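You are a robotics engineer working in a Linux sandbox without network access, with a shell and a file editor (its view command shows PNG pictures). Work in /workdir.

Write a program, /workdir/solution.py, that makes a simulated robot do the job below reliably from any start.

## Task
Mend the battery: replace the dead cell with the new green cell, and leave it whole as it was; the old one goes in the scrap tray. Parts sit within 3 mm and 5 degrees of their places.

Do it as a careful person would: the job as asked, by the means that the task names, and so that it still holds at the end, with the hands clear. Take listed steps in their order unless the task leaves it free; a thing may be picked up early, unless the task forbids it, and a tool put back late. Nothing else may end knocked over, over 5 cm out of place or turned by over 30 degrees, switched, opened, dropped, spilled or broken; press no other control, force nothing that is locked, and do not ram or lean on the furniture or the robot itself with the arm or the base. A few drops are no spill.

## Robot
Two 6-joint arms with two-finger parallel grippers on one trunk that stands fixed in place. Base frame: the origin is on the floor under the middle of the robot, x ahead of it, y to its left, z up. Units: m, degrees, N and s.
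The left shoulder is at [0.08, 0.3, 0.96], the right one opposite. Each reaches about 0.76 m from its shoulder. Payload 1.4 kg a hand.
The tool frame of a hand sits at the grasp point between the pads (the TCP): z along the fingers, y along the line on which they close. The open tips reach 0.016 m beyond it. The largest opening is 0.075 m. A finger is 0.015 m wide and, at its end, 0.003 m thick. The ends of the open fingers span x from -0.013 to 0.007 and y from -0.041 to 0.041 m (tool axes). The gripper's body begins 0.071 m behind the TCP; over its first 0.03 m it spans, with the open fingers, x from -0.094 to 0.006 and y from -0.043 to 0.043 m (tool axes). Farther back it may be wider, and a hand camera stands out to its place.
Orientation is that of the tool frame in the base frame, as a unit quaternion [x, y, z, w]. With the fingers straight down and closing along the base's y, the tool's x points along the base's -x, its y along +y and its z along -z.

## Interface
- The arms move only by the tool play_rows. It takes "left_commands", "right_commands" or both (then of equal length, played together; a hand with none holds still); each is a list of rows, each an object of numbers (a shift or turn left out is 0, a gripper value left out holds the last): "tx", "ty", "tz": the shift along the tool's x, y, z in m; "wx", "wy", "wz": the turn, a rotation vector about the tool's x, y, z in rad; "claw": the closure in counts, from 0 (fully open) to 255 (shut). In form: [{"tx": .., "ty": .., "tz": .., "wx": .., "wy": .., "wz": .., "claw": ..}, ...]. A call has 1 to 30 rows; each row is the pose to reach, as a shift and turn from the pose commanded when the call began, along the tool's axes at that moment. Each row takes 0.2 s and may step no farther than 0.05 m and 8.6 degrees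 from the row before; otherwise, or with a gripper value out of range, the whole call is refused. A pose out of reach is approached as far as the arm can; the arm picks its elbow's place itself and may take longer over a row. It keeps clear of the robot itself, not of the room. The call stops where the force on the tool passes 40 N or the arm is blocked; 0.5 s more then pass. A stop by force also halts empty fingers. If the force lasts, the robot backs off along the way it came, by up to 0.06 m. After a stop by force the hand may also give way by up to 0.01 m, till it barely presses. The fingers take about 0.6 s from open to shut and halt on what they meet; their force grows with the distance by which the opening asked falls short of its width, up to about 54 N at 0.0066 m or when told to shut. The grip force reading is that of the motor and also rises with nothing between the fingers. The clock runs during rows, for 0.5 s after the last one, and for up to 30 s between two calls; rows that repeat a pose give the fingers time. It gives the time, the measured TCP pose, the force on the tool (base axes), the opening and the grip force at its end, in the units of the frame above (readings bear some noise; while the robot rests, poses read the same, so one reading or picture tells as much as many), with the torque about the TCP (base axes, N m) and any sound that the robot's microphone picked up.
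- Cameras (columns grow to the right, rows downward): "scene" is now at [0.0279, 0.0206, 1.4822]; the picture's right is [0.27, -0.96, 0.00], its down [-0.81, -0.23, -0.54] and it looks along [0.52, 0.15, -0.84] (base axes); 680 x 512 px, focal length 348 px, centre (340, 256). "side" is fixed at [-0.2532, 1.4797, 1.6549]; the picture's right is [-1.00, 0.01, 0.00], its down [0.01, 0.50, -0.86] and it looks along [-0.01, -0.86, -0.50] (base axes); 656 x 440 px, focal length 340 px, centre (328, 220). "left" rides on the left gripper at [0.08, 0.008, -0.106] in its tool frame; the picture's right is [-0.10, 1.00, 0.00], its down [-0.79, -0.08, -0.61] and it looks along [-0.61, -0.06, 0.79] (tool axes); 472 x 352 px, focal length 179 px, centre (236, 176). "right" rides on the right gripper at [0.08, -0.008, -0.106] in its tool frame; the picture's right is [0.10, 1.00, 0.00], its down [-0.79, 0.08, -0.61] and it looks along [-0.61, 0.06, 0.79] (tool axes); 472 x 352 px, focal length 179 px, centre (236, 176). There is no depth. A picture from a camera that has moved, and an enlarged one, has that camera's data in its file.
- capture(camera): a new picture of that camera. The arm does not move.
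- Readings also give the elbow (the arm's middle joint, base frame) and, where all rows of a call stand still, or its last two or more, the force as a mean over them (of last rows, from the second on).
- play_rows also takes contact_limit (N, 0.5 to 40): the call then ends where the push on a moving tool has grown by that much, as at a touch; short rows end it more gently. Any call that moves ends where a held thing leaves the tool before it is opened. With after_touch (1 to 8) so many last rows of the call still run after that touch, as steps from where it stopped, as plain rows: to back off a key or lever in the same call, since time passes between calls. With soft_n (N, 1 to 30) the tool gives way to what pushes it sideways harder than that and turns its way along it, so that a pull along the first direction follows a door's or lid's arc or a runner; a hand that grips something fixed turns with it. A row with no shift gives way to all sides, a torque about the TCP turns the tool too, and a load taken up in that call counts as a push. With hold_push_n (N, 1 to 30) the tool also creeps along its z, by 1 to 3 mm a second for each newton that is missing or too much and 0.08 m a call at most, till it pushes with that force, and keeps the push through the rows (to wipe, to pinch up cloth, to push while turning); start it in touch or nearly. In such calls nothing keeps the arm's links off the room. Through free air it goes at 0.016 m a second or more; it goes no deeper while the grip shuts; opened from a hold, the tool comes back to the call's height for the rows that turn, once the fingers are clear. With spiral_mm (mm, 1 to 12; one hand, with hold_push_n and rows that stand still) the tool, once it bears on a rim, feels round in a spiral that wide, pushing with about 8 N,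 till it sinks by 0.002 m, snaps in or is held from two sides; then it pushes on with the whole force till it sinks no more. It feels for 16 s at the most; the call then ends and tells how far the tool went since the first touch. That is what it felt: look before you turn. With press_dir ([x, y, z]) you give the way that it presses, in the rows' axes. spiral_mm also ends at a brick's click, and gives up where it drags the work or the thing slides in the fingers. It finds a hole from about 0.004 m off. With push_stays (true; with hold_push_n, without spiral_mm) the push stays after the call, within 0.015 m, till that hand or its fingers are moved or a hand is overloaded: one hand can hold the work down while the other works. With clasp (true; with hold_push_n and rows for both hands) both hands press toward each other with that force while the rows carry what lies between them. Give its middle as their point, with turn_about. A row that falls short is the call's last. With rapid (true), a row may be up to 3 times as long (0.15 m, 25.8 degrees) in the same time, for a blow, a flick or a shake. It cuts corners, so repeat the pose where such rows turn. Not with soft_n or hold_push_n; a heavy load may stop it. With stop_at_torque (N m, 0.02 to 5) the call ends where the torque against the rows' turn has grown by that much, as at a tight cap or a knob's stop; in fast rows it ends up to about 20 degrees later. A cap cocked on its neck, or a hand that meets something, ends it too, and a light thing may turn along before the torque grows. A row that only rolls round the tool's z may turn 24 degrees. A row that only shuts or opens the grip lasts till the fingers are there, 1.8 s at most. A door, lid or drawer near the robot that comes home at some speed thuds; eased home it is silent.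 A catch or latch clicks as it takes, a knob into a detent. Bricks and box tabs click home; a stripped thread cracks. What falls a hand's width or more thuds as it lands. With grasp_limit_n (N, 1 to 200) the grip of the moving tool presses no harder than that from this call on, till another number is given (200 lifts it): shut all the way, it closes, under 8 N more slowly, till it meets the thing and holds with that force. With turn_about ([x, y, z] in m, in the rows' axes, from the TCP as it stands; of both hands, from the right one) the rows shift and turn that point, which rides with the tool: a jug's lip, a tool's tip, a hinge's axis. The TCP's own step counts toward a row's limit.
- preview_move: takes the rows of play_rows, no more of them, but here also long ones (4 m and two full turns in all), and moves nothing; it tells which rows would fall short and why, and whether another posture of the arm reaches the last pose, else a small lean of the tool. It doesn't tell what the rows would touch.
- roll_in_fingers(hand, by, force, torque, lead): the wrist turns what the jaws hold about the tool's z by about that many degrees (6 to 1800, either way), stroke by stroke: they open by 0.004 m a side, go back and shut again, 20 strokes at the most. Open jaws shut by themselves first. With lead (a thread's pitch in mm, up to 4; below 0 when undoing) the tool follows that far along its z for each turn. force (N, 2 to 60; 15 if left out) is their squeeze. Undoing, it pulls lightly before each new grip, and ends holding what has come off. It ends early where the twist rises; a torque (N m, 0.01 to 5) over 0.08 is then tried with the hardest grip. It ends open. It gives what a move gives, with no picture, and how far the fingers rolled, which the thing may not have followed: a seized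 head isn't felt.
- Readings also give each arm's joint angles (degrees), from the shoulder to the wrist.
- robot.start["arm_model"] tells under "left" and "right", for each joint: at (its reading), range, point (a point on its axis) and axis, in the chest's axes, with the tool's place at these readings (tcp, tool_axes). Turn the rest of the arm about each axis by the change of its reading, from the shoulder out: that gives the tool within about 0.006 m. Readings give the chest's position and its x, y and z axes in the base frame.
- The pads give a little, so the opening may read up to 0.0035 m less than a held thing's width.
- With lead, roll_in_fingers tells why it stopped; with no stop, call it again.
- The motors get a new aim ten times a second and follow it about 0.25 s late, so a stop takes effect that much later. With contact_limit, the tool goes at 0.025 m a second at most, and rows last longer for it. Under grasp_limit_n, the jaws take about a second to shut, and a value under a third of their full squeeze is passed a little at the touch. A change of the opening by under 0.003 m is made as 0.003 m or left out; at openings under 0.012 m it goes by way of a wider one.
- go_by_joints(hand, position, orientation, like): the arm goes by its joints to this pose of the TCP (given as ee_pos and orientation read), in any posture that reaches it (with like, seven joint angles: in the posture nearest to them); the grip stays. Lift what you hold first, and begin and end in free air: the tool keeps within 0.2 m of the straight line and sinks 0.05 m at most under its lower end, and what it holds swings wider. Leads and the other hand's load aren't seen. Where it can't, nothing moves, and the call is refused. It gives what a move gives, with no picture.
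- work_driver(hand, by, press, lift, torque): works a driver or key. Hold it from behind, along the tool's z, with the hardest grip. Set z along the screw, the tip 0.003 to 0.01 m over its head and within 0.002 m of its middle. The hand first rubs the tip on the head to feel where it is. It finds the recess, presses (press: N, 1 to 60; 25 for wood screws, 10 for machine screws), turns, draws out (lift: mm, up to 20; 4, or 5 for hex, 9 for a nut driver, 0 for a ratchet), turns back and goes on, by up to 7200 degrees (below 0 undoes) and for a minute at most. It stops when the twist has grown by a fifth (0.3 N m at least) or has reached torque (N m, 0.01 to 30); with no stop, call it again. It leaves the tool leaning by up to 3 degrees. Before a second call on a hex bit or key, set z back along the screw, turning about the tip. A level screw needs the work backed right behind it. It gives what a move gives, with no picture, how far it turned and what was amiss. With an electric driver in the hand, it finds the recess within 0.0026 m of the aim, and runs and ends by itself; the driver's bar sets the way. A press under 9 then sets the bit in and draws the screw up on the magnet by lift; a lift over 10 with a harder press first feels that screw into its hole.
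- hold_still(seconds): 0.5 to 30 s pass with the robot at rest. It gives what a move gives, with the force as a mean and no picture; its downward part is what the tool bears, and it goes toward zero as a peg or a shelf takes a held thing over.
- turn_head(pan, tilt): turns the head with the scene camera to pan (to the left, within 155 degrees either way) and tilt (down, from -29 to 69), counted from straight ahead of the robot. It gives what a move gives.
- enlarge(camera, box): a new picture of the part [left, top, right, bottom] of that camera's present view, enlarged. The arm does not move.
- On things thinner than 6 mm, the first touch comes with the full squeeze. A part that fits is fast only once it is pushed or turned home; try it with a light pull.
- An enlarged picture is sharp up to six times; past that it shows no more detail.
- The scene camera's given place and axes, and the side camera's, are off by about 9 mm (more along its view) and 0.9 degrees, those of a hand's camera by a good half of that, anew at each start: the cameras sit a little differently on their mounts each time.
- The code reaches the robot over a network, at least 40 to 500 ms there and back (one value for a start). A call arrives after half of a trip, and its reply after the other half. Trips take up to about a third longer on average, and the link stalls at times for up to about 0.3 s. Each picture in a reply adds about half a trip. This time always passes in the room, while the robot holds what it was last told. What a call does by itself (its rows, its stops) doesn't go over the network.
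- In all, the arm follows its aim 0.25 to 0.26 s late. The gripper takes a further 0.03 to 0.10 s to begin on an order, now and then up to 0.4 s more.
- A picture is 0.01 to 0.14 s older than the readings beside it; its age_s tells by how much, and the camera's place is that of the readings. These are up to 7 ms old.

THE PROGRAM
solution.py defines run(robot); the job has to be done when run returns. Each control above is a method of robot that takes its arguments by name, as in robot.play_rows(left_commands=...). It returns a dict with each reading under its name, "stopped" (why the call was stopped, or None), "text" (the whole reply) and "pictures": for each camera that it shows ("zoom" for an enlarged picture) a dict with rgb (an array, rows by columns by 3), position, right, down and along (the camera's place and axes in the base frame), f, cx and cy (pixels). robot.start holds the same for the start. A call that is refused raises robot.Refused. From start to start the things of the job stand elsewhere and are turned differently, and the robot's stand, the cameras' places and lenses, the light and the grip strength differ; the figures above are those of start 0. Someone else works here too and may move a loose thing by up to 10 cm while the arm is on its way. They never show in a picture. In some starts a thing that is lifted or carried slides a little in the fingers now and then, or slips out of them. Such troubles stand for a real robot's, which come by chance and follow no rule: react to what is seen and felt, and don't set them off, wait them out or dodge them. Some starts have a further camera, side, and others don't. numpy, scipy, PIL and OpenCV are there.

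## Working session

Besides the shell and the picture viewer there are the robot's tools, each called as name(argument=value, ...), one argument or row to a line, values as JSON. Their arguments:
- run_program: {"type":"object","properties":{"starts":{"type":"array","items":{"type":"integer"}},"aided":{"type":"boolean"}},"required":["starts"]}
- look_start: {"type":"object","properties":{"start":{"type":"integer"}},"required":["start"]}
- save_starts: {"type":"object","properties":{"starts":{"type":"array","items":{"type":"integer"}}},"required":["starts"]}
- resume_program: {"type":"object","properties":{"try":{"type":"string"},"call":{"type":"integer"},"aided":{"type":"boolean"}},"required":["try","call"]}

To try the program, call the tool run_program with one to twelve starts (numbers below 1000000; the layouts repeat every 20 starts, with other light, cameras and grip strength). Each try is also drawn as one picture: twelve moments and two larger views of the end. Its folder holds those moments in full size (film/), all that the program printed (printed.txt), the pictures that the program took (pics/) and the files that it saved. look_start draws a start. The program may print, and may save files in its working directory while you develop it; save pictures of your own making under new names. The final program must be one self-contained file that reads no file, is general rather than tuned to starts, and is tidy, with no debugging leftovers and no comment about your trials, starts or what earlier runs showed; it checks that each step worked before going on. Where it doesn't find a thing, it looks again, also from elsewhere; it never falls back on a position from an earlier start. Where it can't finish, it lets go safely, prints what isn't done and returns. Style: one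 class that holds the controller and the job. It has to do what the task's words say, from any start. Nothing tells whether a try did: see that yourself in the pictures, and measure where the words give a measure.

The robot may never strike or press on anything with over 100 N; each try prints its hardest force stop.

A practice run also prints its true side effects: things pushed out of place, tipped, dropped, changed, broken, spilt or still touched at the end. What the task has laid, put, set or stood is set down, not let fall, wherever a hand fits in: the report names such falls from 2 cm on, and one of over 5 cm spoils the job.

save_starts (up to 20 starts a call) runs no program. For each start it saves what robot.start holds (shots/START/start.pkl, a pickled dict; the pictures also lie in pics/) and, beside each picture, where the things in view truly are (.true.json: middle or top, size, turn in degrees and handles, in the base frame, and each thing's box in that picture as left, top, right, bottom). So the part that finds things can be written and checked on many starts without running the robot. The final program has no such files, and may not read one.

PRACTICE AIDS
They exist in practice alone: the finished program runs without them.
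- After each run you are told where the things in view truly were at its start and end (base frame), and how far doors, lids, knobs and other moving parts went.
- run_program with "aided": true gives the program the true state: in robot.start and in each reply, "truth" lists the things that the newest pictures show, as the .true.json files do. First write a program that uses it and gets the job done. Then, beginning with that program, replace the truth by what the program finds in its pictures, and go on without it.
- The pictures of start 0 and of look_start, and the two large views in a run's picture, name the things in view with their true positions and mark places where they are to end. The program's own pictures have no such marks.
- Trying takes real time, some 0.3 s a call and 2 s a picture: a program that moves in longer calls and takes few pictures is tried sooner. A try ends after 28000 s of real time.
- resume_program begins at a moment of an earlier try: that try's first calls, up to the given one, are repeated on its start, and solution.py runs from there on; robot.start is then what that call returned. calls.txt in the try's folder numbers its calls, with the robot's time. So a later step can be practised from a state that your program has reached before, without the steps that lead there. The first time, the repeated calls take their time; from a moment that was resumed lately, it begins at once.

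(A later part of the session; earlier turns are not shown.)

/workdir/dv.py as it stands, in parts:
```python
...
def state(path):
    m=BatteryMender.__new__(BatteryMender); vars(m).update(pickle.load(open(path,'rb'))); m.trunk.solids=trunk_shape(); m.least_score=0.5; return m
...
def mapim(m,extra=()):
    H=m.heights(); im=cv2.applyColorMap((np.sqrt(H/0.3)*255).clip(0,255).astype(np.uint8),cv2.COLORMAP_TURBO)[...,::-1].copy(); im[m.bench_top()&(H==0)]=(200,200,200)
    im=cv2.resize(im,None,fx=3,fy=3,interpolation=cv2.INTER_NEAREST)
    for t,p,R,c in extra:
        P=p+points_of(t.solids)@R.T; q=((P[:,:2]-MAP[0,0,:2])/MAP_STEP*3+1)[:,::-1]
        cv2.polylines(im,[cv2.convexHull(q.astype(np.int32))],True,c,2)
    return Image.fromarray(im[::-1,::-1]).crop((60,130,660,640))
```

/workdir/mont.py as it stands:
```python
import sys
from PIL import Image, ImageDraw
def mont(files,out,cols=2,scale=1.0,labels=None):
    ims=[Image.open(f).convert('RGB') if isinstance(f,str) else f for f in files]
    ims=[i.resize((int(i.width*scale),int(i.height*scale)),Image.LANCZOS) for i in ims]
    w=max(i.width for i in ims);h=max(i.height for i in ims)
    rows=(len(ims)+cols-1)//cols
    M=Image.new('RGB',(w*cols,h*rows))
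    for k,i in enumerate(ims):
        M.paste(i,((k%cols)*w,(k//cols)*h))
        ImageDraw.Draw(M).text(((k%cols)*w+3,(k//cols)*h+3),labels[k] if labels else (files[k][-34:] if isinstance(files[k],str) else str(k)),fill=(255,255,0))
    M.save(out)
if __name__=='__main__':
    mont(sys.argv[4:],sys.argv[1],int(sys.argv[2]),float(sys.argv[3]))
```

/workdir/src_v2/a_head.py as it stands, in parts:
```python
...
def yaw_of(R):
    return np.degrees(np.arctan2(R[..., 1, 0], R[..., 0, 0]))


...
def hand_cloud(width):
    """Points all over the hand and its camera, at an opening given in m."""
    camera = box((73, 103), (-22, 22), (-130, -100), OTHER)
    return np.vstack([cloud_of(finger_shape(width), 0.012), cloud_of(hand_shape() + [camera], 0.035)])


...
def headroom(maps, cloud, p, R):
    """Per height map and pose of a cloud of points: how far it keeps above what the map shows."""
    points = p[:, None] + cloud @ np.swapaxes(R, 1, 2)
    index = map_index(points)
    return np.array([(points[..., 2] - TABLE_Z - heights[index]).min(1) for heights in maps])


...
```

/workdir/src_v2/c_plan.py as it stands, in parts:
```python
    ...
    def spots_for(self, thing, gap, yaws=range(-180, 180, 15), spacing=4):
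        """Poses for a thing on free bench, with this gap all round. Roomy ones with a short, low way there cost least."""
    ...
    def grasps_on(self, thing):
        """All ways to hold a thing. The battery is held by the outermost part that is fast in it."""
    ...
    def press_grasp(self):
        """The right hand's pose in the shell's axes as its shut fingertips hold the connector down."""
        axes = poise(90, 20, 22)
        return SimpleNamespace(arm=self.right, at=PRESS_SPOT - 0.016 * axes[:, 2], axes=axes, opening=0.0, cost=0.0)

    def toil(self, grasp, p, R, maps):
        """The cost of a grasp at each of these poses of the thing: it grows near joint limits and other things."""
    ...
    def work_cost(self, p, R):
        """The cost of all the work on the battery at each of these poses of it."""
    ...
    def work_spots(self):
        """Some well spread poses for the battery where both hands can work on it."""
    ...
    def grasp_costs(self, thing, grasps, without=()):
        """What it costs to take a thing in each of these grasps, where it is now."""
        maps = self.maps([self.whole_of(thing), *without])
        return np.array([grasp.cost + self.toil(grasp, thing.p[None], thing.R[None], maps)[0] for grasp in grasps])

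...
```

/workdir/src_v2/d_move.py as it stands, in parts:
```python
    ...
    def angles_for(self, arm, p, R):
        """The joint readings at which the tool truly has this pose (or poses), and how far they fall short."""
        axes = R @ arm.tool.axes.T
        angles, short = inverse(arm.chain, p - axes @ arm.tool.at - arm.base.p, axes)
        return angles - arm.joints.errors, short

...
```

```bash
cd /workdir && cat src/c_plan.py
```

```text
    # ------------------------------------------------------------ planning

    def chart(self, view):
        """Lowers the map of clutter wherever this view shows free space."""
        self.clutter = np.minimum(self.clutter, clutter_in(view, self.known_things(), self.trunk))
        if self.bench_top().any():
            self.bench = shadow_of(MAP[self.bench_top()])

    def bench_top(self):
        """The part of the map where the bench is seen to be free of clutter, specks left out."""
        return widen(widen(self.clutter > 0, 2) == 0, 2) > 0

    def heights(self, without=()):
        """How high everything but these things stands on the map; between the robot and the bench lies nothing."""
        heights = self.clutter.copy()
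        heights[shadow_of(np.vstack([MAP[self.bench], corners_of([self.trunk])])) & ~self.bench] = 0
        standing = [thing for thing in self.things if self.whole_of(thing).seen
                    and not (thing in without or thing.parent in without or self.holder_of(self.whole_of(thing)))]
        for body in standing + [self.trunk]:
            for solid in body.solids:
                corners = body.p + solid.corners @ body.R.T
                heights = np.maximum(heights, shadow_of(corners) * (corners[:, 2].max() - TABLE_Z))
        return heights

    def maps(self, without):
        """The heights, widened by each of the margins; fingertips may brush the bare bench."""
        heights = self.heights(without)
        return [widen(np.where(heights > 0, heights, -0.004), margin / MAP_STEP) for margin in MARGINS]

    def spots_for(self, thing, gap, yaws=range(-180, 180, 15), spacing=4):
        """Poses for a thing on free bench, with this gap all round. Roomy ones with a short, low way there cost least."""
        heights = self.heights([thing])
        room = MAP_STEP * distance_transform_edt(self.bench_top() & (heights == 0))
        low, high = points_of(thing.solids).min(0), points_of(thing.solids).max(0)
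        middles = MAP[::spacing, ::spacing][room[::spacing, ::spacing] > high[1] + gap] + thing.rest * UP
        p, R = np.repeat(middles, len(yaws), 0), np.tile(about_z(np.array(yaws)), (len(middles), 1, 1))
        spine, swing = np.linspace(low[0] + 0.6 * high[1], high[0] - 0.6 * high[1], 15), wrap(yaw_of(R) - yaw_of(thing.R))

        def under(share):
            along = about_z(yaw_of(thing.R) + share * swing)[:, None, :, 0]
            return map_index((thing.p + share * (p - thing.p))[:, None] + spine[:, None] * along)

        spare, heights = room[under(1)].min(1) - high[1], widen(heights, (high[1] + 0.015) / MAP_STEP)
        hurdle = np.max([heights[under(share)].max(1) for share in np.arange(0.15, 1, 0.15)], 0)
        cost = (np.linalg.norm(p - thing.p, axis=1) / 0.1 + np.abs(swing) / 60 + np.maximum(hurdle - 0.04, 0) / 0.02
                + (np.maximum(gap + 0.025 - spare, 0) / 0.015) ** 2)
        return SimpleNamespace(p=p[spare > gap], R=R[spare > gap], cost=cost[spare > gap])

    def spots_in_tray(self, cell):
        """Poses for a cell on the tray's floor, level or with one end a little raised."""
        x, y, yaw, tilt = np.array(list(product(np.linspace(-0.03, 0.03, 5), (-0.012, 0, 0.012), range(0, 360, 15),
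                                                (0, -12, 12)))).T
        R = Rot.from_euler("ZY", np.c_[yaw, tilt], degrees=True).as_matrix()
        corners = points_of(cell.solids) @ np.swapaxes(R, 1, 2)
        p = np.c_[x, y, 0.004 - corners[..., 2].min(1)]
        spare = (TRAY_INSIDE - np.abs(p[:, None] + corners)[..., :2]).min((1, 2))
        cost = np.abs(tilt) / 12 + (np.maximum(0.015 - spare, 0) / 0.008) ** 2
        fits = spare > 0.005
        return SimpleNamespace(p=self.tray.p + p[fits] @ self.tray.R.T, R=self.tray.R @ R[fits], cost=cost[fits])

    def in_tray(self, cell):
        return cell.parent is None and (np.abs((cell.p - self.tray.p) @ self.tray.R) < np.r_[TRAY_INSIDE, 0.022]).all()

    @staticmethod
    def grasp_on(part, arm, along=0.0, lean=20, heading=0, side=0, origin=(0, 0, 0)):
        """A way to hold a part: the tool's pose in its axes, or in the shell's if it sits at that origin.

        A rough grasp (by the ends, off the middle or aslant) will do for moving the part but not for fitting it.
        """
        axes, endwise = poise(heading, lean, side), heading % 180 == 90
        opening, breadth = (0.075, np.ptp(points_of(part.solids)[:, 0])) if endwise else (part.opening, part.breadth)
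        rough = endwise or along != 0 or side != 0
        return SimpleNamespace(arm=arm, at=np.add(origin, [along, 0, part.waist]) - part.pinch * axes[:, 2], axes=axes,
                               opening=opening, breadth=breadth, rough=rough,
                               cost=(lean / 20 - 1) ** 2 + 0.5 * (arm.hand == "right") + 3 * rough)

    def grasps_on(self, thing):
        """All ways to hold a thing. The battery is held by the outermost part that is fast in it."""
        if thing is self.shell:
            handles = [part for part in (self.cover, self.strip) if part.fast][:1]
            return [self.grasp_on(part, self.left, 0, lean, heading, side, part.seat[0]) for part in handles
                    for lean, heading, side in product((10, 20, 30), (0, 180), (0, -6, 6))]
        if thing.pull:
            ways = [*product([0], (0, 10, 20, 30), (0, 180)), *product((-thing.pull[0], thing.pull[0]), (0, 20), (0, 180))]
        else:
            ways = [*product([0], (-14, -7, 0, 10, 20, 28, 35), (0, 180))]
            if thing.parent is not self.shell:
                leans = (-14, 0, 20)
                ways += [*product([0], leans, (-90, 90)), *product([0], leans, (0, 180), (-12, 12)),
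                         *product((-0.022, 0.022), leans, (0, 180))]
        return [self.grasp_on(thing, arm, *way) for arm in self.arms for way in ways]

    def press_grasp(self):
        """The right hand's pose in the shell's axes as its shut fingertips hold the connector down."""
        axes = poise(90, 20, 22)
        return SimpleNamespace(arm=self.right, at=PRESS_SPOT - 0.016 * axes[:, 2], axes=axes, opening=0.0, cost=0.0)

    def toil(self, grasp, p, R, maps):
        """The cost of a grasp at each of these poses of the thing: it grows near joint limits and other things."""
        arm, p, R = grasp.arm, p + R @ grasp.at, R @ grasp.axes
        cost = np.full(len(p), np.inf)
        near = np.flatnonzero(np.linalg.norm(p - 0.19 * R[..., 2] - arm.chain.points[1], axis=1) < 0.62)
        hits = headroom(maps, hand_cloud(grasp.opening), p[near], R[near]) < 0
        near, tight = near[~hits[0]], np.where(hits.T, list(MARGINS.values()), 0).sum(1)[~hits[0]]
        if len(near):
            angles, short = self.angles_for(arm, p[near], R[near])
            room = np.degrees(np.minimum(angles - arm.chain.limits[0], arm.chain.limits[1] - angles)).min(1)
            cost[near] = np.where((short < 0.001) & (room > 4), tight + (np.maximum(25 - room, 0) / 11) ** 2, np.inf)
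        return cost

    def work_cost(self, p, R):
        """The cost of all the work on the battery at each of these poses of it."""
        duties = [self.press_grasp()] if self.strip.fast else []
        duties += [self.grasp_on(part, self.left, *part.pull, origin=part.seat[0]) for part in (self.cover, self.strip) if part.fast]
        duties += [self.grasp_on(part, self.left, origin=part.seat[0]) for part in (self.cover, self.cells[0], self.cells[-1])]
        maps, cost = self.maps([self.shell]), np.zeros(len(p))
        for duty in duties:
            open_ = np.isfinite(cost)
            cost[open_] += self.toil(duty, p[open_], R[open_], maps) * (1.5 if duty.arm is self.right else 0.5)
        return cost

    def parking_cost(self, p, R):
        """The cost of laying the next part aside, were the battery at this pose."""
        part, before = self.cover if self.cover.fast else self.strip, self.snapshot()
        self.put(self.shell, None, p, R, LYING)
        spots = self.spots_for(part, 0.02)
        cost = spots.cost + self.toil(self.grasp_on(part, self.left, *part.pull), spots.p, spots.R, self.maps([part]))
        self.restore(before)
        return 0.6 * cost.min(initial=np.inf)

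    def work_spots(self):
        """Some well spread poses for the battery where both hands can work on it."""
        spots = self.spots_for(self.shell, 0.012, yaw_of(self.shell.R) + np.arange(-70, 71, 10), 3)
        cost, best = spots.cost + self.work_cost(spots.p, spots.R), []
        for i in np.argsort(cost)[:np.isfinite(cost).sum()]:
            if len(best) < 16 and all(np.linalg.norm(spots.p[i] - spots.p[j]) > 0.04 for j in best):
                best.append(i)
        return SimpleNamespace(p=spots.p[best], R=spots.R[best],
                               cost=cost[best] + [self.parking_cost(spots.p[i], spots.R[i]) for i in best])

    def grasp_costs(self, thing, grasps, without=()):
        """What it costs to take a thing in each of these grasps, where it is now."""
        maps = self.maps([self.whole_of(thing), *without])
        return np.array([grasp.cost + self.toil(grasp, thing.p[None], thing.R[None], maps)[0] for grasp in grasps])

    def plan(self, thing, goals, seating):
        """The best grasp for taking a thing to one of the goals, which may be its seat: (grasp, p, R, True).

        Where no grasp suits both ends, the pose is a stop on the bench, from where another one does: (..., False).
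        """
        arm, grasps = self.holder_of(thing), self.grasps_on(thing)
        there = self.maps([thing, self.shell] if seating else [thing])
        if arm:
            grasps = [SimpleNamespace(**{**vars(arm.grasp), "at": -thing.at @ thing.axes, "axes": thing.axes.T})] + grasps
            first = np.r_[0.0, np.full(len(grasps) - 1, np.inf)]
        else:
            first = self.grasp_costs(thing, grasps)
        if not np.isfinite(first).any() or not len(goals.p):
            raise RuntimeError(f"there is no room to move the {thing.name}")
        worthy = [i for i, grasp in enumerate(grasps) if not grasp.rough or first[i] < first.min() + 1]
        grasps, first = [grasps[i] for i in worthy], first[worthy]
        regrip = thing is not self.shell
        last = np.array([np.full(len(goals.p), np.inf) if seating and grasp.rough or np.isinf(cost) and not regrip
                         else goals.cost + self.toil(grasp, goals.p, goals.R, there) for grasp, cost in zip(grasps, first)])
        total = first[:, None] + last
        if regrip and total.min() > first.min() + 6:
            stops, there = self.spots_for(thing, 0.025, range(-180, 180, 30), 9), self.maps([thing])
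            stay = np.array([self.toil(grasp, stops.p, stops.R, there) for grasp in grasps])
            onward = stay + np.array([grasp.cost for grasp in grasps])[:, None] + last.min(1, keepdims=True)
            detour = 4 + first[:, None] + stay + 0.4 * stops.cost + onward.min(0)
            if detour.min(initial=np.inf) < total.min():
                best, stop = np.unravel_index(np.argmin(detour), detour.shape)
                return grasps[best], stops.p[stop], stops.R[stop], False
        if not np.isfinite(total.min()):
            raise RuntimeError(f"no hand can take the {thing.name} where it has to go")
        best, goal = np.unravel_index(np.argmin(total), total.shape)
        return grasps[best], goals.p[goal], goals.R[goal], True

    def way_to(self, arm, p, R):
        """The poses through which to take the tool and its load to this one: up, across and down.

        The way across may bend, and the turn may come early or late. A load is kept as low as it can be.
        """
        cloud, load, start = hand_cloud(arm.width), self.load_of(arm), arm.tool.p
        for part in self.parts_of(load) if load else []:
            cloud = np.vstack([cloud, (part.p + cloud_of(part.solids, 0.015) @ part.R.T - start) @ arm.tool.R])
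        swing = self.angles_for(arm, p, R)[0] - arm.joints.angles
        axes = forward(arm.chain, arm.joints.angles + arm.joints.errors + np.linspace(0, 1, 41)[:, None] * swing)[1]
        levels = np.arange(min(start[2], p[2], 0.97), 0.975, 0.008)

        def above(point, axes_there):
            points = np.c_[np.tile(point[:2], (len(levels), 1)), np.maximum(levels, point[2])]
            reached = self.angles_for(arm, points, np.tile(axes_there, (len(levels), 1, 1)))[1] < 0.003
            return points[np.maximum.accumulate(np.arange(len(levels)) * reached)]

        def legs(*corners):
            return np.concatenate([np.linspace(*corners[:2], 21), np.linspace(*corners[1:], 21)[1:]])

        a, b, maps, ways = above(start, arm.tool.R), above(p, R), self.maps([])[1:3], []
        for x, y, turned in product((0, -0.07, 0.07), (0, -0.07, 0.07), (20, 4, 36)):
            middle = np.maximum((a + b) / 2 + (x, y, 0), np.outer(levels, UP) - (9, 9, 0))
            points = legs(a, middle, b)
            close, wide = headroom(maps, cloud, points[:, 0] * (1, 1, 0), axes[legs(0, turned, 40).round().astype(int)])
            room = np.r_[close[:3], wide[3:-3], close[-3:]][:, None] + points[..., 2]
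            cost = (20 * np.maximum(0.016 - room, 0).sum(0) + levels * (2 if load else 0.5) + np.hypot(x, y) / 2
                    + abs(turned - 20) / 1000 + 1000 * self.angles_for(arm, middle, np.tile(axes[turned], (len(a), 1, 1)))[1])
            ways.append((cost.min(), cost.argmin(), middle[cost.argmin()], turned))
        _, i, middle, turned = min(ways, key=lambda way: way[0])
        poses = [(a[i], arm.tool.R, a[i] - start), (middle, axes[turned], np.r_[middle - (a[i] + b[i]) / 2, turned - 20]),
                 (b[i], R, b[i] - p)]
        return [(point, axes_there) for point, axes_there, aside in poses if np.linalg.norm(aside) > 0.003] + [(p, R)]
```

```bash
cd /workdir && cat src/d_move.py
```

```text
    # ------------------------------------------------------------ moving

    def angles_for(self, arm, p, R):
        """The joint readings at which the tool truly has this pose (or poses), and how far they fall short."""
        axes = R @ arm.tool.axes.T
        angles, short = inverse(arm.chain, p - axes @ arm.tool.at - arm.base.p, axes)
        return angles - arm.joints.errors, short

    def play(self, arm, rows, **options):
        """Plays rows, and checks that they ran through and that what the hand held is still in it."""
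        reply = self.note(self.robot.play_rows(**{arm.hand + "_commands": rows}, **options))
        load = self.load_of(arm)
        if load and arm.width < arm.grasp.breadth - 0.007:
            self.lay(load, load.p, yaw_of(load.R))
            load.known = False
            raise RuntimeError(f"the {load.name} slipped out of the fingers")
        if reply["stopped"] and not options.get("spiral_mm"):
            raise RuntimeError(f"the {arm.hand} arm was stopped: {reply['stopped']}")

    def move(self, arm, p, R=None, step=0.025):
        """Takes the tool to a pose along a straight line."""
        angles, short = self.angles_for(arm, p, arm.tool.R if R is None else R)
        if short > 0.015:
            raise RuntimeError(f"the {arm.hand} arm does not reach that far")
        shift, swing = forward(arm.chain, angles)[0] - arm.p, angles - arm.joints.angles
        turning = np.degrees(abs(swing[0]) + abs(swing[1:4].sum()) + np.abs(swing[4:]).sum())
        count = int(np.ceil(max(np.linalg.norm(shift) / step, turning / 7.5, 1)))
        shares = np.arange(1, min(count, 30) + 1)[:, None] / count
        axes = forward(arm.chain, arm.joints.angles + shares * swing)[1]
        self.play(arm, [dict(zip(("tx", "ty", "tz", "wx", "wy", "wz"), row.tolist()))
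                        for row in np.c_[shares * shift @ arm.R, turn_of(arm.R.T @ axes)]])
        if count > 30:
            self.move(arm, p, R, step)

    def settle(self, arm, p, R, within, step=0.025):
        """Moves till the readings say that the tool is there, in spite of the joints' friction."""
        for _ in range(4):
            self.move(arm, p, R, step)
            error = np.linalg.norm(np.r_[arm.tool.p - p, 0.06 * turn_of(R.T @ arm.tool.R)])
            if error < within:
                return
        if error > within + 0.004:
            raise RuntimeError(f"the {arm.hand} hand does not get to its place")

    def travel(self, arm, p, R):
        """Takes the tool and its load to a pose: up, across and down, by the shortest and lowest way that is clear."""
        for point, axes in self.way_to(arm, p, R):
            self.move(arm, point, axes)

    def rise(self, arm, by, step=0.01):
        self.move(arm, arm.tool.p + by * UP, step=step)

    def carry(self, thing, p, R, how, **options):
        """Takes a held thing to a pose in one of the ways above."""
        axes = R @ thing.axes.T
        how(self.holder_of(thing), p - axes @ thing.at, axes, **options)

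    def grip(self, arm, opening):
        self.play(arm, [{"claw": claw_for(opening)}] * 2)

    def push_down(self, arm, force, **options):
        self.play(arm, [{}] * 8, hold_push_n=force, press_dir=(-UP @ arm.R).tolist(), **options)

    def parked(self, arm):
        return np.linalg.norm(arm.tool.p - PARKS[arm.hand][0]) < 0.04

    def park(self, *arms):
        for arm in arms:
            if not self.parked(arm):
                self.travel(arm, *PARKS[arm.hand])

    # ------------------------------------------------------------ handling

    def clasp(self, thing, grasp):
        """Shuts the fingers on a thing, after two looks at it on the way down."""
        arm, whole = grasp.arm, self.whole_of(thing)

        def pose(above):
            return thing.p + thing.R @ grasp.at + above * UP, thing.R @ grasp.axes

        self.grip(arm, grasp.opening)
        self.travel(arm, *pose(0.06))
        if not arm.aligned:
            self.align_eye(arm, whole)
        self.look([whole], arm)
        self.settle(arm, *pose(0.022), 0.003)
        self.look([whole], arm)
        self.settle(arm, *pose(0), 0.0018, step=0.008)
        if whole is self.shell and not self.home:
            self.home = whole.p, yaw_of(whole.R)
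        off = (((arm.tool.p - thing.p) @ thing.R - grasp.at) @ grasp.axes) * [1, 0, 1]
        arm.grasp = SimpleNamespace(**{**vars(grasp), "at": grasp.at + grasp.axes @ off})
        self.grip(arm, 0)
        if not -0.005 < arm.width - grasp.breadth < 0.004:
            raise RuntimeError(f"the fingers did not close on the {thing.name}")

    def take_hold(self, thing, arm):
        """From now on the thing goes with the hand, squared up between its fingers."""
        R = arm.tool.R @ arm.grasp.axes.T
        self.put(thing, arm.tool, arm.tool.p - R @ arm.grasp.at, R, HELD)
        thing.fast = False

    def pick_up(self, thing, grasp):
        self.park(*[arm for arm in self.arms if arm is not grasp.arm])
        self.clasp(thing, grasp)
        self.take_hold(thing, grasp.arm)
        self.rise(grasp.arm, 0.022, step=0.003)
        self.look_round(grasp.arm)

    def let_go(self, arm):
        """Opens the fingers, and draws them up clear of what they held."""
        self.grip(arm, arm.grasp.opening)
        arm.grasp = None
        self.rise(arm, 0.055)

    def set_down(self, thing, p, R, container=None):
        """Carries a held thing to a pose on the bench or in a container, lets go of it there and looks at it."""
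        arm, above = self.holder_of(thing), 0.04 if container else 0.02
        if container:
            at, axes = (p - container.p) @ container.R, container.R.T @ R
        self.carry(thing, p + above * UP, R, self.travel)
        self.look_round(arm)
        if container:
            p, R = container.p + container.R @ at, container.R @ axes
        self.carry(thing, p + 0.008 * UP, R, self.move, step=0.006)
        self.carry(thing, p - 0.003 * UP, R, self.move, step=0.004)
        if thing.p[2] > p[2] + 0.002:
            self.carry(thing, p - 0.003 * UP, R, self.move, step=0.004)
        self.lay(thing, thing.p, yaw_of(thing.R))
        self.let_go(arm)
        self.look([thing], arm)

    def fetch(self, thing, goals, seating=False):
        """Gets a thing into a hand that can take it to one of the goals, and returns that goal."""
        for _ in range(8):
            grasp, p, R, direct = self.plan(thing, goals, seating)
            if not self.holder_of(thing):
                self.pick_up(thing, grasp)
            elif direct:
                return p, R
            else:
                self.set_down(thing, p, R)
        raise RuntimeError(f"the {thing.name} does not come to lie the right way")

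    def set_aside(self, thing):
        spots = self.spots_for(thing, 0.02, range(-180, 180, 30), 8) if thing.rest else self.spots_for(thing, 0.02)
        self.set_down(thing, *self.fetch(thing, spots))

    def make_room(self, thing):
        """Moves the loose parts that keep the fingers from a thing."""
        grasps = self.grasps_on(thing)
        for other in (self.strip, self.cover):
            if other is not thing and other.parent is None and not self.holder_of(thing) and (
                    self.grasp_costs(thing, grasps, [other]).min() + 8 < self.grasp_costs(thing, grasps).min()):
                self.set_aside(other)
```

```bash
cd /workdir && cat src/e_job.py; cat dbg.py dbg2.py x3.py dv.py mk.sh
```

```text
    # ------------------------------------------------------------ the steps of the job

    def survey(self):
        """Finds the things, sets the left hand's camera right and maps the bench."""
        self.park(*self.arms)
        if not self.shell.known:
            self.find(self.shell)
        if not self.left.aligned:
            way = unit((self.shell.p - self.left.chain.points[0]) * [1, 1, 0])
            self.travel(self.left, self.shell.p - 0.06 * way + 0.13 * UP, poise(np.degrees(np.arctan2(way[1], way[0])), 10))
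            self.align_eye(self.left, self.shell)
            self.chart(self.look([self.shell], self.left)[1])
        for thing in (self.tray, self.new_cell):
            if not thing.known:
                self.find(thing)
        self.park(*self.arms)
        self.chart(self.shoot("left"))
        self.chart(self.shoot("scene", bench_grid(MAP.mean((0, 1)), 0.3, 0.3, TABLE_Z).reshape(-1, 3)))

    def free_new_cell(self):
        """Lays the new cell in the open if it is hard to get at, before other things are put down round it."""
        cell = self.new_cell
        if self.holder_of(cell) or self.grasp_costs(cell, self.grasps_on(cell)).min() > 2:
            self.set_aside(cell)

    def bring_battery(self):
        """Moves the battery to where both hands can work on it, unless it lies well enough."""
        spots, p, R = self.work_spots(), self.shell.p, self.shell.R
        here = self.work_cost(p[None], R[None])[0] + self.parking_cost(p, R)
        if self.holder_of(self.shell) or not here < spots.cost.min(initial=np.inf) + 3:
            self.set_down(self.shell, *self.fetch(self.shell, spots))

    def pull_off(self, part):
        """Pulls a part out of its catches with the left hand, while the right one holds the shell down."""
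        press, grasp = self.press_grasp(), self.grasp_on(part, self.left, *part.pull)

        def press_pose(above):
            return self.shell.p + self.shell.R @ press.at + above * UP, self.shell.R @ press.axes

        self.park(self.left)
        self.grip(self.right, 0.04)
        self.travel(self.right, *press_pose(0.07))
        if not self.right.aligned:
            self.align_eye(self.right, self.shell)
        self.look([self.shell], self.right)
        self.grip(self.right, 0)
        self.clasp(part, grasp)
        self.settle(self.right, *press_pose(0.006), 0.0025)
        self.push_down(self.right, 22, push_stays=True)
        self.sounds, p, R = "", self.left.tool.p, self.left.tool.R
        try:
            for stroke in (1, 2):
                if "pop" not in self.sounds:
                    peel = turn(-np.radians(3 * stroke) * self.shell.R[:, 1])
                    self.move(self.left, self.left.tool.p + 0.015 * UP, peel @ R, step=0.002)
        finally:
            if "pop" in self.sounds:
                self.take_hold(part, self.left)
        if part.fast:
            self.move(self.left, p, R, step=0.003)
            raise RuntimeError(f"the {part.name} did not come off")
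        self.rise(self.right, 0.04)
        self.park(self.right)
        self.rise(self.left, 0.03)
        self.cov[self.shell.slot, self.shell.slot] += np.diag(variance(NUDGED))
        self.look_round(self.left)

    def take_off(self, part):
        """Takes the cover or the strip off the battery and lays it aside."""
        if part.fast:
            self.bring_battery()
            self.pull_off(part)
        if part.parent:
            self.set_aside(part)

    def scrap_dead_cell(self):
        if not self.dead_cell:
            self.park(*self.arms)
            self.sort_cells(self.look([self.shell]))
        cell = self.dead_cell
        if not self.in_tray(cell):
            self.make_room(cell)
            self.set_down(cell, *self.fetch(cell, self.spots_in_tray(cell)), self.tray)
        if not self.in_tray(cell):
            raise RuntimeError("the dead cell is not in the tray")

    def sits(self, part, arm):
        """Looks whether a part lies down in its seat."""
        self.look([part, self.shell], arm)
        return (np.abs(self.off_seat(part)) < (0.004, 0.003, 0.0025)).all()

    def seat(self, part):
        """Brings a held part in line over its seat, lowers it and presses it in. Tells whether it went home."""
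        arm, self.sounds = self.holder_of(part), ""
        self.look([part, self.shell], arm)
        for _ in range(6):
            self.carry(part, *self.seat_of(part, part.hover), self.move, step=0.008)
            self.look([part, self.shell], arm, untouched=self.shell)
            off = self.off_seat(part)
            if np.abs(off[:, :2]).max() < 0.001 and np.ptp(off[:, 2]) < 0.003:
                break
        for above in np.arange(part.hover - 0.004, -0.0055, -0.004):
            self.carry(part, *self.seat_of(part, above), self.move, step=0.002)
        for push in part.pushes + [None]:
            if "snap" in self.sounds if part.pull else self.sits(part, arm):
                return True
            if push:
                self.push_down(arm, **push)
        self.rise(arm, 0.01, step=0.003)
        self.carry(part, *self.seat_of(part, 0.04), self.move, step=0.008)
        return False

    def put_in(self, part):
        """Puts a part into its seat; the strip and the cover have to snap home."""
        if not part.fast:
            self.make_room(part)
            p, R = self.seat_of(part)
            self.fetch(part, SimpleNamespace(p=p[None], R=R[None], cost=np.zeros(1)), seating=True)
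            arm = self.holder_of(part)
            self.carry(part, *self.seat_of(part, 0.04), self.travel)
            if not any(self.seat(part) for _ in range(3)):
                raise RuntimeError(f"the {part.name} does not go home")
            self.put(part, self.shell, *self.seat_of(part), LOOSE)
            part.fast = bool(part.pull)
        else:
            arm = self.left
            self.clasp(part, self.grasp_on(part, arm))
            self.push_down(arm, 30)
        self.let_go(arm)
        if not self.sits(part, arm):
            raise RuntimeError(f"the {part.name} does not sit in its place")
        self.put(part, self.shell, *self.seat_of(part), SEATED)

    def put_battery_back(self):
        """Takes the battery to the free spot that is nearest to where it lay, unless it lies there still."""
        (p, yaw), shell = self.home, self.shell
        if self.holder_of(shell) or np.linalg.norm(shell.p - p) > 0.03 or abs(wrap(yaw_of(shell.R) - yaw)) > 12:
            spots = self.spots_for(shell, 0.003, yaw + np.array([-8, 0, 8]), 2)
            spots.cost = np.linalg.norm(spots.p - p, axis=1) / 0.004 + np.abs(wrap(yaw_of(spots.R) - yaw)) / 4
            near = np.argsort(spots.cost)[:60]
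            self.set_down(shell, *self.fetch(shell, SimpleNamespace(p=spots.p[near], R=spots.R[near], cost=spots.cost[near])))

    def finish(self):
        """Takes the hands clear and looks the work over."""
        self.park(*self.arms)
        self.look([self.shell, self.cover])
        self.look([self.tray, self.dead_cell])
        self.scrap_dead_cell()
        self.park(*self.arms)

    def recover(self):
        """After a step that failed: frees the hands of what they did not lift, and finds what has gone astray."""
        for arm in self.arms[::-1]:
            load = self.load_of(arm)
            if load:
                self.grip(arm, 0)
            elif arm.grasp:
                self.let_go(arm)
            if arm.tool.p[2] < TABLE_Z + 0.06:
                self.rise(arm, 0.04)
        for thing in self.things:
            thing.known |= thing.fast
            if thing.seen and not thing.known and not self.holder_of(thing):
                expected = corners_of([thing])
                self.find(thing)
                if np.abs(corners_of([thing]) - expected).max() < 0.004:
                    self.least_score = max(self.least_score - 0.1, 0.25)  # It was only hard to see.
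        for thing in self.things:
            if self.holder_of(thing) and not thing.known:
                thing.known = True
                self.set_aside(thing)

    def persist(self, step):
        """Tries a step a few times, putting things right in between, and tells whether it worked."""
        self.least_score = FAIR_SCORE
        for attempt in range(7):
            try:
                if attempt:
                    self.recover()
                step()
                return True
            except (RuntimeError, self.robot.Refused) as trouble:
                print(f"Trouble: {trouble}")
        return False

    def stand_down(self):
        """Puts down what the hands hold, on a free spot or else right below, and takes them clear."""
        def unload(arm):
            if self.load_of(arm):
                self.set_aside(self.load_of(arm))

        def release(arm):
            load = self.load_of(arm)
            if load:
                for _ in range(3):
                    self.push_down(arm, 6)
                self.lay(load, load.p, yaw_of(load.R))
            if arm.grasp:
                self.let_go(arm)

        for step, arm in product((unload, release, self.park), self.arms[::-1]):
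            try:
                step(arm)
            except (RuntimeError, self.robot.Refused) as trouble:
                print(f"Trouble: {trouble}")

    def mend(self):
        steps = [("finding the things", self.survey),
                 ("getting at the new cell", self.free_new_cell),
                 ("taking the cover off", lambda: self.take_off(self.cover)),
                 ("taking the clamp strip off", lambda: self.take_off(self.strip)),
                 ("putting the dead cell in the scrap tray", self.scrap_dead_cell),
                 ("putting the new cell in", lambda: self.put_in(self.new_cell)),
                 ("fitting the clamp strip", lambda: self.put_in(self.strip)),
                 ("fitting the cover", lambda: self.put_in(self.cover)),
                 ("putting the battery back in its place", self.put_battery_back),
                 ("the last check", self.finish)]
        for number, (_, step) in enumerate(steps):
            if not self.persist(step):
                self.stand_down()
                print("Not done: " + "; ".join(name for name, _ in steps[number:]))
                return
        print("The battery is mended, and the dead cell is in the scrap tray.")

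from PIL import Image
np.set_printoptions(suppress=True,linewidth=200)
def rv(R): return np.degrees(turn_of(R)).round(2)
def mm(v): return (np.asarray(v)*1000).round(1)
def draw(view,edges=(),scale=1,wire=()):
    im=np.clip(view.rgb,0,255).astype(np.uint8)
    im=(255*(im/255.)**0.7).astype(np.uint8)
    im=cv2.resize(im,None,fx=scale,fy=scale,interpolation=cv2.INTER_CUBIC)
    S=lambda p:tuple(int(round(x)) for x in np.clip((p+0.5)*scale-0.5,-9999,9999))
    for b in wire:
        for s in b.solids:
            for p,q,_,_ in s.creases:
                W=b.p+np.array([p,q])@b.R.T
                if ((W-view.camera.p)@view.camera.R[:,2]).min()<0.02: continue
                uv=project(view,W); cv2.line(im,S(uv[0]),S(uv[1]),(255,255,0),1)
    for e in edges:
        if e.view is not view: continue
        P=project(view,e.body.p+e.local@e.body.R.T)
        for p,g in zip(P,e.good): cv2.circle(im,S(p),1,(0,255,255) if g else (255,0,255),-1)
    return Image.fromarray(im)

import pickle,time
class Dbg(BatteryMender):
    def __init__(s,robot):
        s.nfit=0; s.truth={}; s.ncall=0; s.quiet=False
        super().__init__(robot)
    def note(s,r):
        s.ncall+=1
        for t in r.get('truth') or []:
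            if 'centre' in t: s.truth[t['name']]=t
        if r.get('stopped') or r.get('heard'): s.say('   !!',r.get('stopped'),r.get('heard'))
        return super().note(r)
    def say(s,*a):
        with open('log.txt','a') as f: print(f'[{s.ncall} {s.reading["t"]}]',*a,file=f)
    def fit(s,views,things,reach,guess=None):
        s.nfit+=1
        st={k:v for k,v in vars(s).items() if k in('frames','things','cov','trunk','arms','left','right','shell','cover','strip','cells','new_cell','tray','dead_cell','cameras','bench','clutter','home','reading')}
        st['reading']={k:v for k,v in s.reading.items() if k not in('pictures','truth')}
        pickle.dump((st,[SimpleNamespace(**{**vars(v),'rgb':None}) for v in views],things,reach,guess),open(f'fit{s.nfit:03d}.pkl','wb'))
        e=super().fit(views,things,reach,guess)
        for i,v in enumerate(views): draw(v,e).save(f'fit{s.nfit:03d}_{i}.jpg',quality=85)
        def d(t):
            own=[x for x in e if x.body in s.parts_of(t)]
            if not own: return t.name+':none'
            g=np.concatenate([x.good[x.telling] for x in own]); a=np.concatenate([x.across[x.telling] for x in own])
            return f'{t.name}:{s.score(t,e,3):.2f}({g.sum()}/{len(g)},{g[a].sum()}/{a.sum()})'
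        s.say(f'  fit{s.nfit} r{reach*1000:.0f}',' '.join(d(t) for t in things))
        return e
    def shoot(s,camera,points=None):
        v=super().shoot(camera,points); v.file=s.ncall; v.gain=s.gains[camera]; return v
    def state(s):
        s.say('   state',[(t.name,mm(t.p).tolist(),round(float(yaw_of(t.R)),1)) for t in s.things if t.known and t.parent is not s.shell])
    def dump(s,name):
        r=s.robot; s.robot=None; pickle.dump(vars(s),open(name,'wb')); s.robot=r
    def plan(s,thing,goals,seating):
        t0=time.process_time(); g,p,R,d=super().plan(thing,goals,seating)
        s.say('plan',thing.name,g.arm.hand,'lean',round(float(np.degrees(np.arcsin(g.axes[0,2])))),'flip' if g.axes[1,1]<0 else '','rough' if g.rough else '','->',mm(p),round(float(yaw_of(R))),'tilt',round(float(np.degrees(np.arcsin(R[2,0])))),d,f'{time.process_time()-t0:.1f}s')
        return g,p,R,d
    def missing_in(s,views,things,u=None):
        v=super().missing_in(views,things,u)
        if v: s.say('   MISSING',[t.name for t in v])
        for t in things:
            if s.holder_of(t): s.say('     in hand',t.name,mm(-t.at@t.axes-s.holder_of(t).grasp.at),rv(s.holder_of(t).grasp.axes@t.axes))
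            if t is not s.shell and s.shell in things and t is not s.tray and np.abs(s.off_seat(t)).max()<0.06: s.say('     off seat',t.name,mm(s.off_seat(t)).tolist())
        return v
    def persist(s,step):
        ok=super().persist(step); s.say('== step done',ok); s.state()
        if step==s.survey: s.dump('state.pkl')
        return ok
    def recover(s):
        s.say('RECOVER'); super().recover(); s.state()
    def play(s,arm,rows,**o):
        try: super().play(arm,rows,**o)
        finally:
            r=s.reading; s.say('       play',arm.hand,len(rows),list(o),'p',mm(arm.tool.p),'F',r[arm.hand+'_force'],'w',arm.width)
for _n in ('survey','bring_battery','pull_off','clasp','set_down','seat','put_in','find','travel','sort_cells','set_aside'):
    def _w(n):
        def f(s,*a,**k):
            if n!='travel': s.say(n,*[x.name for x in a if hasattr(x,'name')])
            try: return getattr(BatteryMender,n)(s,*a,**k)
            except RuntimeError as e:
                s.say('FAIL in',n,e); raise
        return f
    setattr(Dbg,_n,_w(_n))
def run(robot):
    x=Dbg(robot)
    try: x.mend()
    finally: x.dump('state_end.pkl')
"""offline helpers"""
import pickle,json,glob,sys,time
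import numpy as np,cv2
from PIL import Image
from mont import mont
def build(extra=''):
    src=''.join(open('/workdir/src/'+f).read() for f in sorted(__import__('os').listdir('/workdir/src')) if f.endswith('.py'))
    return src+extra
exec(build())
exec(open('/workdir/dbg.py').read())
def load(path):
    d=json.load(open(path.replace('.png','.json'))); d={k:np.array(v) if isinstance(v,list) else v for k,v in d.items()}
    d['rgb']=np.array(Image.open(path).convert('RGB')); return d
def truth_of(s):
    T={}
    for f in glob.glob(f'/workdir/shots/{s}/pics/*.true.json'):
        for t in json.load(open(f))['things']:
            if 'centre' in t: T[t['name']]=t
    return T
def state(path):
    m=BatteryMender.__new__(BatteryMender); vars(m).update(pickle.load(open(path,'rb'))); m.trunk.solids=trunk_shape(); m.least_score=0.5; return m
def refit(run,n,fresh=False):
    st,views,things,reach,guess=pickle.load(open(f'{run}/fit{n:03d}.pkl','rb'))
    m=BatteryMender.__new__(BatteryMender); vars(m).update(st)
    if 'bench' not in st:
        m.clutter=state(run+'/state.pkl').clutter; m.bench=shadow_of(MAP[m.bench_top()])
    if fresh:
        m.tray.solids=tray_shape(); m.strip.solids=strip_shape(); m.cover.solids=cover_shape(); m.shell.solids=shell_shape()
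        for c in m.cells+[m.new_cell]: c.solids=cell_shape(c.solids[0].colour)
    pngs=[f for f in sorted(glob.glob(run+'/pics/*.png'),key=lambda f:int(f.split('/')[-1].split('_')[0])) if '/000_' not in f]
    calls=[]; k=1
    for l in open(run+'/calls.txt'):
        k+=1
        if l.split()[-1] in('capture','enlarge'):
            k+=json.load(open(pngs[len(calls)].replace('.png','.json')))['position'][2]<1.3
            calls.append(k)
    for v in views: v.rgb=(load(pngs[calls.index(v.file)])['rgb']*v.gain).astype(np.float32)
    return m,views,things,reach,guess
def mapim(m,extra=()):
    H=m.heights(); im=cv2.applyColorMap((np.sqrt(H/0.3)*255).clip(0,255).astype(np.uint8),cv2.COLORMAP_TURBO)[...,::-1].copy(); im[m.bench_top()&(H==0)]=(200,200,200)
    im=cv2.resize(im,None,fx=3,fy=3,interpolation=cv2.INTER_NEAREST)
    for t,p,R,c in extra:
        P=p+points_of(t.solids)@R.T; q=((P[:,:2]-MAP[0,0,:2])/MAP_STEP*3+1)[:,::-1]
        cv2.polylines(im,[cv2.convexHull(q.astype(np.int32))],True,c,2)
    return Image.fromarray(im[::-1,::-1]).crop((60,130,660,640))
#!/bin/bash
cat src/*.py dbg.py dbg2.py $1 > solution.py
```

```bash
cd /workdir && ls runs/025_start31 | head -30; cat runs/025_start31/log.txt | grep -v play | head -40; cat > t31.py <<'E'
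from dv import *
m=state('runs/025_start31/state.pkl')
print(m.shell.p, yaw_of(m.shell.R))
g=m.grasps_on(m.shell)
print(m.grasp_costs(m.shell,g))
sp=m.work_spots(); print(len(sp.p), sp.cost)
maps=m.maps([m.shell])
for gr in g:
    p,R=m.shell.p+m.shell.R@gr.at, m.shell.R@gr.axes
    a,s=m.angles_for(m.left,p[None],R[None])
    print(np.degrees(a).round(),s.round(4),headroom(maps,hand_cloud(gr.opening),p[None],R[None]).ravel().round(3), np.linalg.norm(p-0.19*R[:,2]-m.left.chain.points[1]).round(3))
mapim(m,[(m.shell,m.shell.p,m.shell.R,(255,0,0))]).save('tmp_map.png')
E
python3 t31.py
```

```text
calls.txt
film
film.png
fit001.pkl
fit001_0.jpg
fit002.pkl
fit002_0.jpg
fit003.pkl
fit003_0.jpg
fit004.pkl
fit004_0.jpg
fit005.pkl
fit005_0.jpg
fit006.pkl
fit006_0.jpg
fit007.pkl
fit007_0.jpg
fit007_1.jpg
fit008.pkl
fit008_0.jpg
fit008_1.jpg
fit009.pkl
fit009_0.jpg
fit010.pkl
fit010_0.jpg
fit011.pkl
fit011_0.jpg
fit012.pkl
fit012_0.jpg
fit013.pkl
[1 0.0] survey
[7 9.4] find battery
[9 9.4]   fit1 r12 battery:0.99(300/301,80/81)
[10 9.4]   fit2 r12 battery:0.77(250/291,42/67)
[16 19.5]   fit3 r12 battery:0.95(93/94,15/16)
[16 19.5]   fit4 r25 battery:0.95(93/94,15/16)
[16 19.5]   fit5 r12 battery:0.97(94/94,16/16)
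[16 19.5]   fit6 r25 battery:0.95(93/94,15/16)
[19 19.5]   fit7 r4 battery:0.97(359/370,84/86)
[19 19.5]   fit8 r12 battery:0.97(358/367,81/83)
[19 19.5] find scrap tray
[24 29.3]   fit9 r12 scrap tray:0.98(112/112,46/46)
[25 29.3]   fit10 r12 scrap tray:0.45(45/110,21/42)
[26 29.3]   fit11 r12 scrap tray:0.44(45/110,22/46)
[27 29.3]   fit12 r12 scrap tray:0.23(26/131,15/61)
[27 29.3] find new cell
[29 29.3]   fit13 r12 new cell:0.95(137/141,97/99)
[32 29.3] == step done True
[32 29.3]    state [('battery', [579.5, 264.2, 740.0], -52.8), ('new cell', [431.6, 158.6, 748.2], -70.4), ('scrap tray', [561.6, 103.6, 740.0], 45.7)]
[32 29.3] == step done True
[32 29.3]    state [('battery', [579.5, 264.2, 740.0], -52.8), ('new cell', [431.6, 158.6, 748.2], -70.4), ('scrap tray', [561.6, 103.6, 740.0], 45.7)]
[32 29.3] bring_battery
[32 29.3] FAIL in bring_battery there is no room to move the battery
[32 29.3] RECOVER
[32 29.3]    state [('battery', [579.5, 264.2, 740.0], -52.8), ('new cell', [431.6, 158.6, 748.2], -70.4), ('scrap tray', [561.6, 103.6, 740.0], 45.7)]
[32 29.3] bring_battery
[32 29.3] FAIL in bring_battery there is no room to move the battery
[32 29.3] RECOVER
[32 29.3]    state [('battery', [579.5, 264.2, 740.0], -52.8), ('new cell', [431.6, 158.6, 748.2], -70.4), ('scrap tray', [561.6, 103.6, 740.0], 45.7)]
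[32 29.3] bring_battery
[32 29.3] FAIL in bring_battery there is no room to move the battery
[32 29.3] RECOVER
[32 29.3]    state [('battery', [579.5, 264.2, 740.0], -52.8), ('new cell', [431.6, 158.6, 748.2], -70.4), ('scrap tray', [561.6, 103.6, 740.0], 45.7)]
[32 29.3] bring_battery
[32 29.3] FAIL in bring_battery there is no room to move the battery
[32 29.3] RECOVER
[32 29.3]    state [('battery', [579.5, 264.2, 740.0], -52.8), ('new cell', [431.6, 158.6, 748.2], -70.4), ('scrap tray', [561.6, 103.6, 740.0], 45.7)]
[32 29.3] bring_battery
[32 29.3] FAIL in bring_battery there is no room to move the battery
[32 29.3] RECOVER
[0.5795458  0.2642     0.74004163] -52.7917818029234
[2.23422495        inf 3.25              inf        inf        inf 0.         3.52450815 3.                inf        inf        inf 0.25       3.25       3.25              inf        inf        inf]
0 []
[[  5.  73.  38.  66.  83. -49.]] [0.] [0.02 0.02 0.02 0.02] 0.479
[[  4.  77.  28.  72.  79. -49.]] [0.0049] [0.016 0.016 0.016 0.016] 0.495
[[  7.  65.  53.  53.  87. -48.]] [0.] [0.016 0.016 0.016 0.016] 0.464
[[  1.  73.  38.  77.  95. 117.]] [0.0193] [0.02 0.02 0.02 0.02] 0.524
[[  2.  64.  55.  63.  98. 117.]] [0.0216] [0.016 0.016 0.016 0.016] 0.509
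[[ -0.  77.  28.  90.  91. 117.]] [0.0307] [0.016 0.016 0.016 0.016] 0.538
[[  3.  62.  59.  49.  75. -50.]] [0.] [0.02 0.02 0.02 0.02] 0.46
[[  1.  69.  45.  60.  71. -50.]] [0.] [0.016 0.016 0.016 0.016] 0.475
[[  4.  57.  69.  39.  79. -50.]] [0.] [0.016 0.016 0.016 0.016] 0.444
[[  3.  77.  28.  84. 102. 117.]] [0.0257] [0.02 0.02 0.02 0.02] 0.547
[[  4.  72.  38.  77. 105. 117.]] [0.0278] [0.016 0.016 0.016 0.016] 0.534
[[  2.  77.  28.  85.  99. 117.]] [0.0261] [0.016 0.016 0.016 0.016] 0.56
[[ -0.  56.  73.  35.  66. -50.]] [0.] [0.02 0.02 0.02 0.02] 0.443
[[ -1.  61.  63.  45.  63. -50.]] [0.] [0.015 0.015 0.015 0.015] 0.458
[[  1.  52.  81.  26.  70. -50.]] [0.] [0.015 0.015 0.015 0.015] 0.429
[[  5.  77.  28.  90. 108. 117.]] [0.0417] [0.02 0.02 0.02 0.02] 0.57
[[  6.  77.  28.  84. 111. 117.]] [0.0351] [0.015 0.015 0.015 0.015] 0.559
[[  4.  77.  28.  90. 106. 117.]] [0.0413] [0.015 0.015 0.015 0.015] 0.582
```

View /workdir/tmp_map.png

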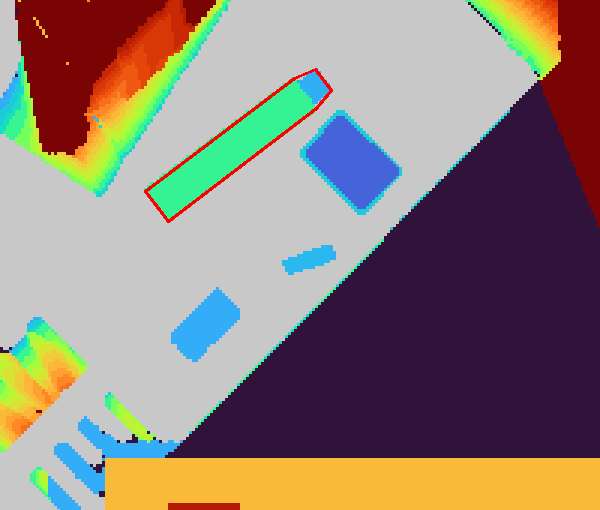

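```bash
cd /workdir && cat > t31.py <<'E'
from dv import *
import sys
for run in ('runs/025_start31','runs/022_start11'):
    m=state(run+'/state.pkl')
    print(run, m.shell.p, yaw_of(m.shell.R))
    for gap,yaws in ((0.012,np.arange(-70,71,10)),(0.006,np.arange(-70,71,10)),(0.012,np.arange(-180,180,10))):
        spots = m.spots_for(m.shell, gap, yaw_of(m.shell.R) + yaws, 3)
        wc=m.work_cost(spots.p, spots.R)
        maps=m.maps([m.shell])
        pr=m.toil(m.press_grasp(),spots.p,spots.R,maps)
        print(gap,len(spots.p),np.isfinite(pr).sum(),np.isfinite(wc).sum(), wc.min())
    ex=[(m.shell,spots.p[i],spots.R[i],(255,0,0)) for i in np.flatnonzero(np.isfinite(wc))[:6]]
    mapim(m,ex).save(f'tmp_map{run[-2:]}.png')
mont(['tmp_map31.png','tmp_map11.png'],'tmp_m.png',2,1.0) if 0 else None
E
python3 t31.py; python3 mont.py tmp_m.png 2 1 tmp_map31.png tmp_map11.png; grep -v play runs/022_start11/log.txt | grep -E "plan|state" | head
```

```text
runs/025_start31 [0.5795458  0.2642     0.74004163] -52.7917818029234
0.012 2142 12 0 inf
0.006 2895 31 9 0.4425699912605956
0.012 5103 46 0 inf
runs/022_start11 [0.57964645 0.26468603 0.74002278] -52.743968477996056
0.012 2266 14 1 3.997687335048196
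0.006 3047 32 9 0.4512493944904283
0.012 5544 53 1 3.997687335048196
[28 22.8]    state [('battery', [579.6, 264.7, 740.0], -52.7), ('new cell', [432.1, 158.8, 747.7], -70.2), ('scrap tray', [562.9, 103.0, 740.0], 45.9)]
[28 22.8]    state [('battery', [579.6, 264.7, 740.0], -52.7), ('new cell', [432.1, 158.8, 747.7], -70.2), ('scrap tray', [562.9, 103.0, 740.0], 45.9)]
[28 22.8] plan battery left lean 20   -> [502. 286. 740.] -93 tilt 0 True 0.2s
[44 42.3] plan battery left lean 20   -> [502. 286. 740.] -93 tilt 0 True 0.0s
[100 111.9]    state [('battery', [502.3, 292.7, 740.0], -92.1), ('cover', [163.9, 417.2, 977.1], 20.0), ('new cell', [431.8, 159.0, 747.9], -71.0), ('scrap tray', [560.9, 102.8, 740.0], 45.2)]
[100 111.9] plan cover left lean 30  rough -> [462. 530. 740.] 45 tilt 0 True 1.4s
[112 128.4]    state [('battery', [501.0, 292.6, 740.0], -91.9), ('cover', [462.4, 528.3, 740.0], 44.9), ('new cell', [431.1, 158.5, 748.1], -70.9), ('scrap tray', [562.5, 103.1, 740.0], 45.2)]
[143 173.0] plan clamp strip left lean 18  rough -> [382. 354. 740.] -60 tilt 0 True 0.8s
[155 186.4]    state [('battery', [505.2, 301.7, 740.0], -90.5), ('cover', [462.7, 528.7, 740.0], 45.0), ('clamp strip', [382.7, 354.4, 740.0], -59.8), ('new cell', [431.2, 158.5, 748.2], -70.9), ('scrap tray', [562.1, 103.1, 740.0], 45.1)]
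[158 191.8] plan dead cell left lean -20 flip  -> [562.1 103.1 753.2] -165 tilt 0 True 1.8s
```

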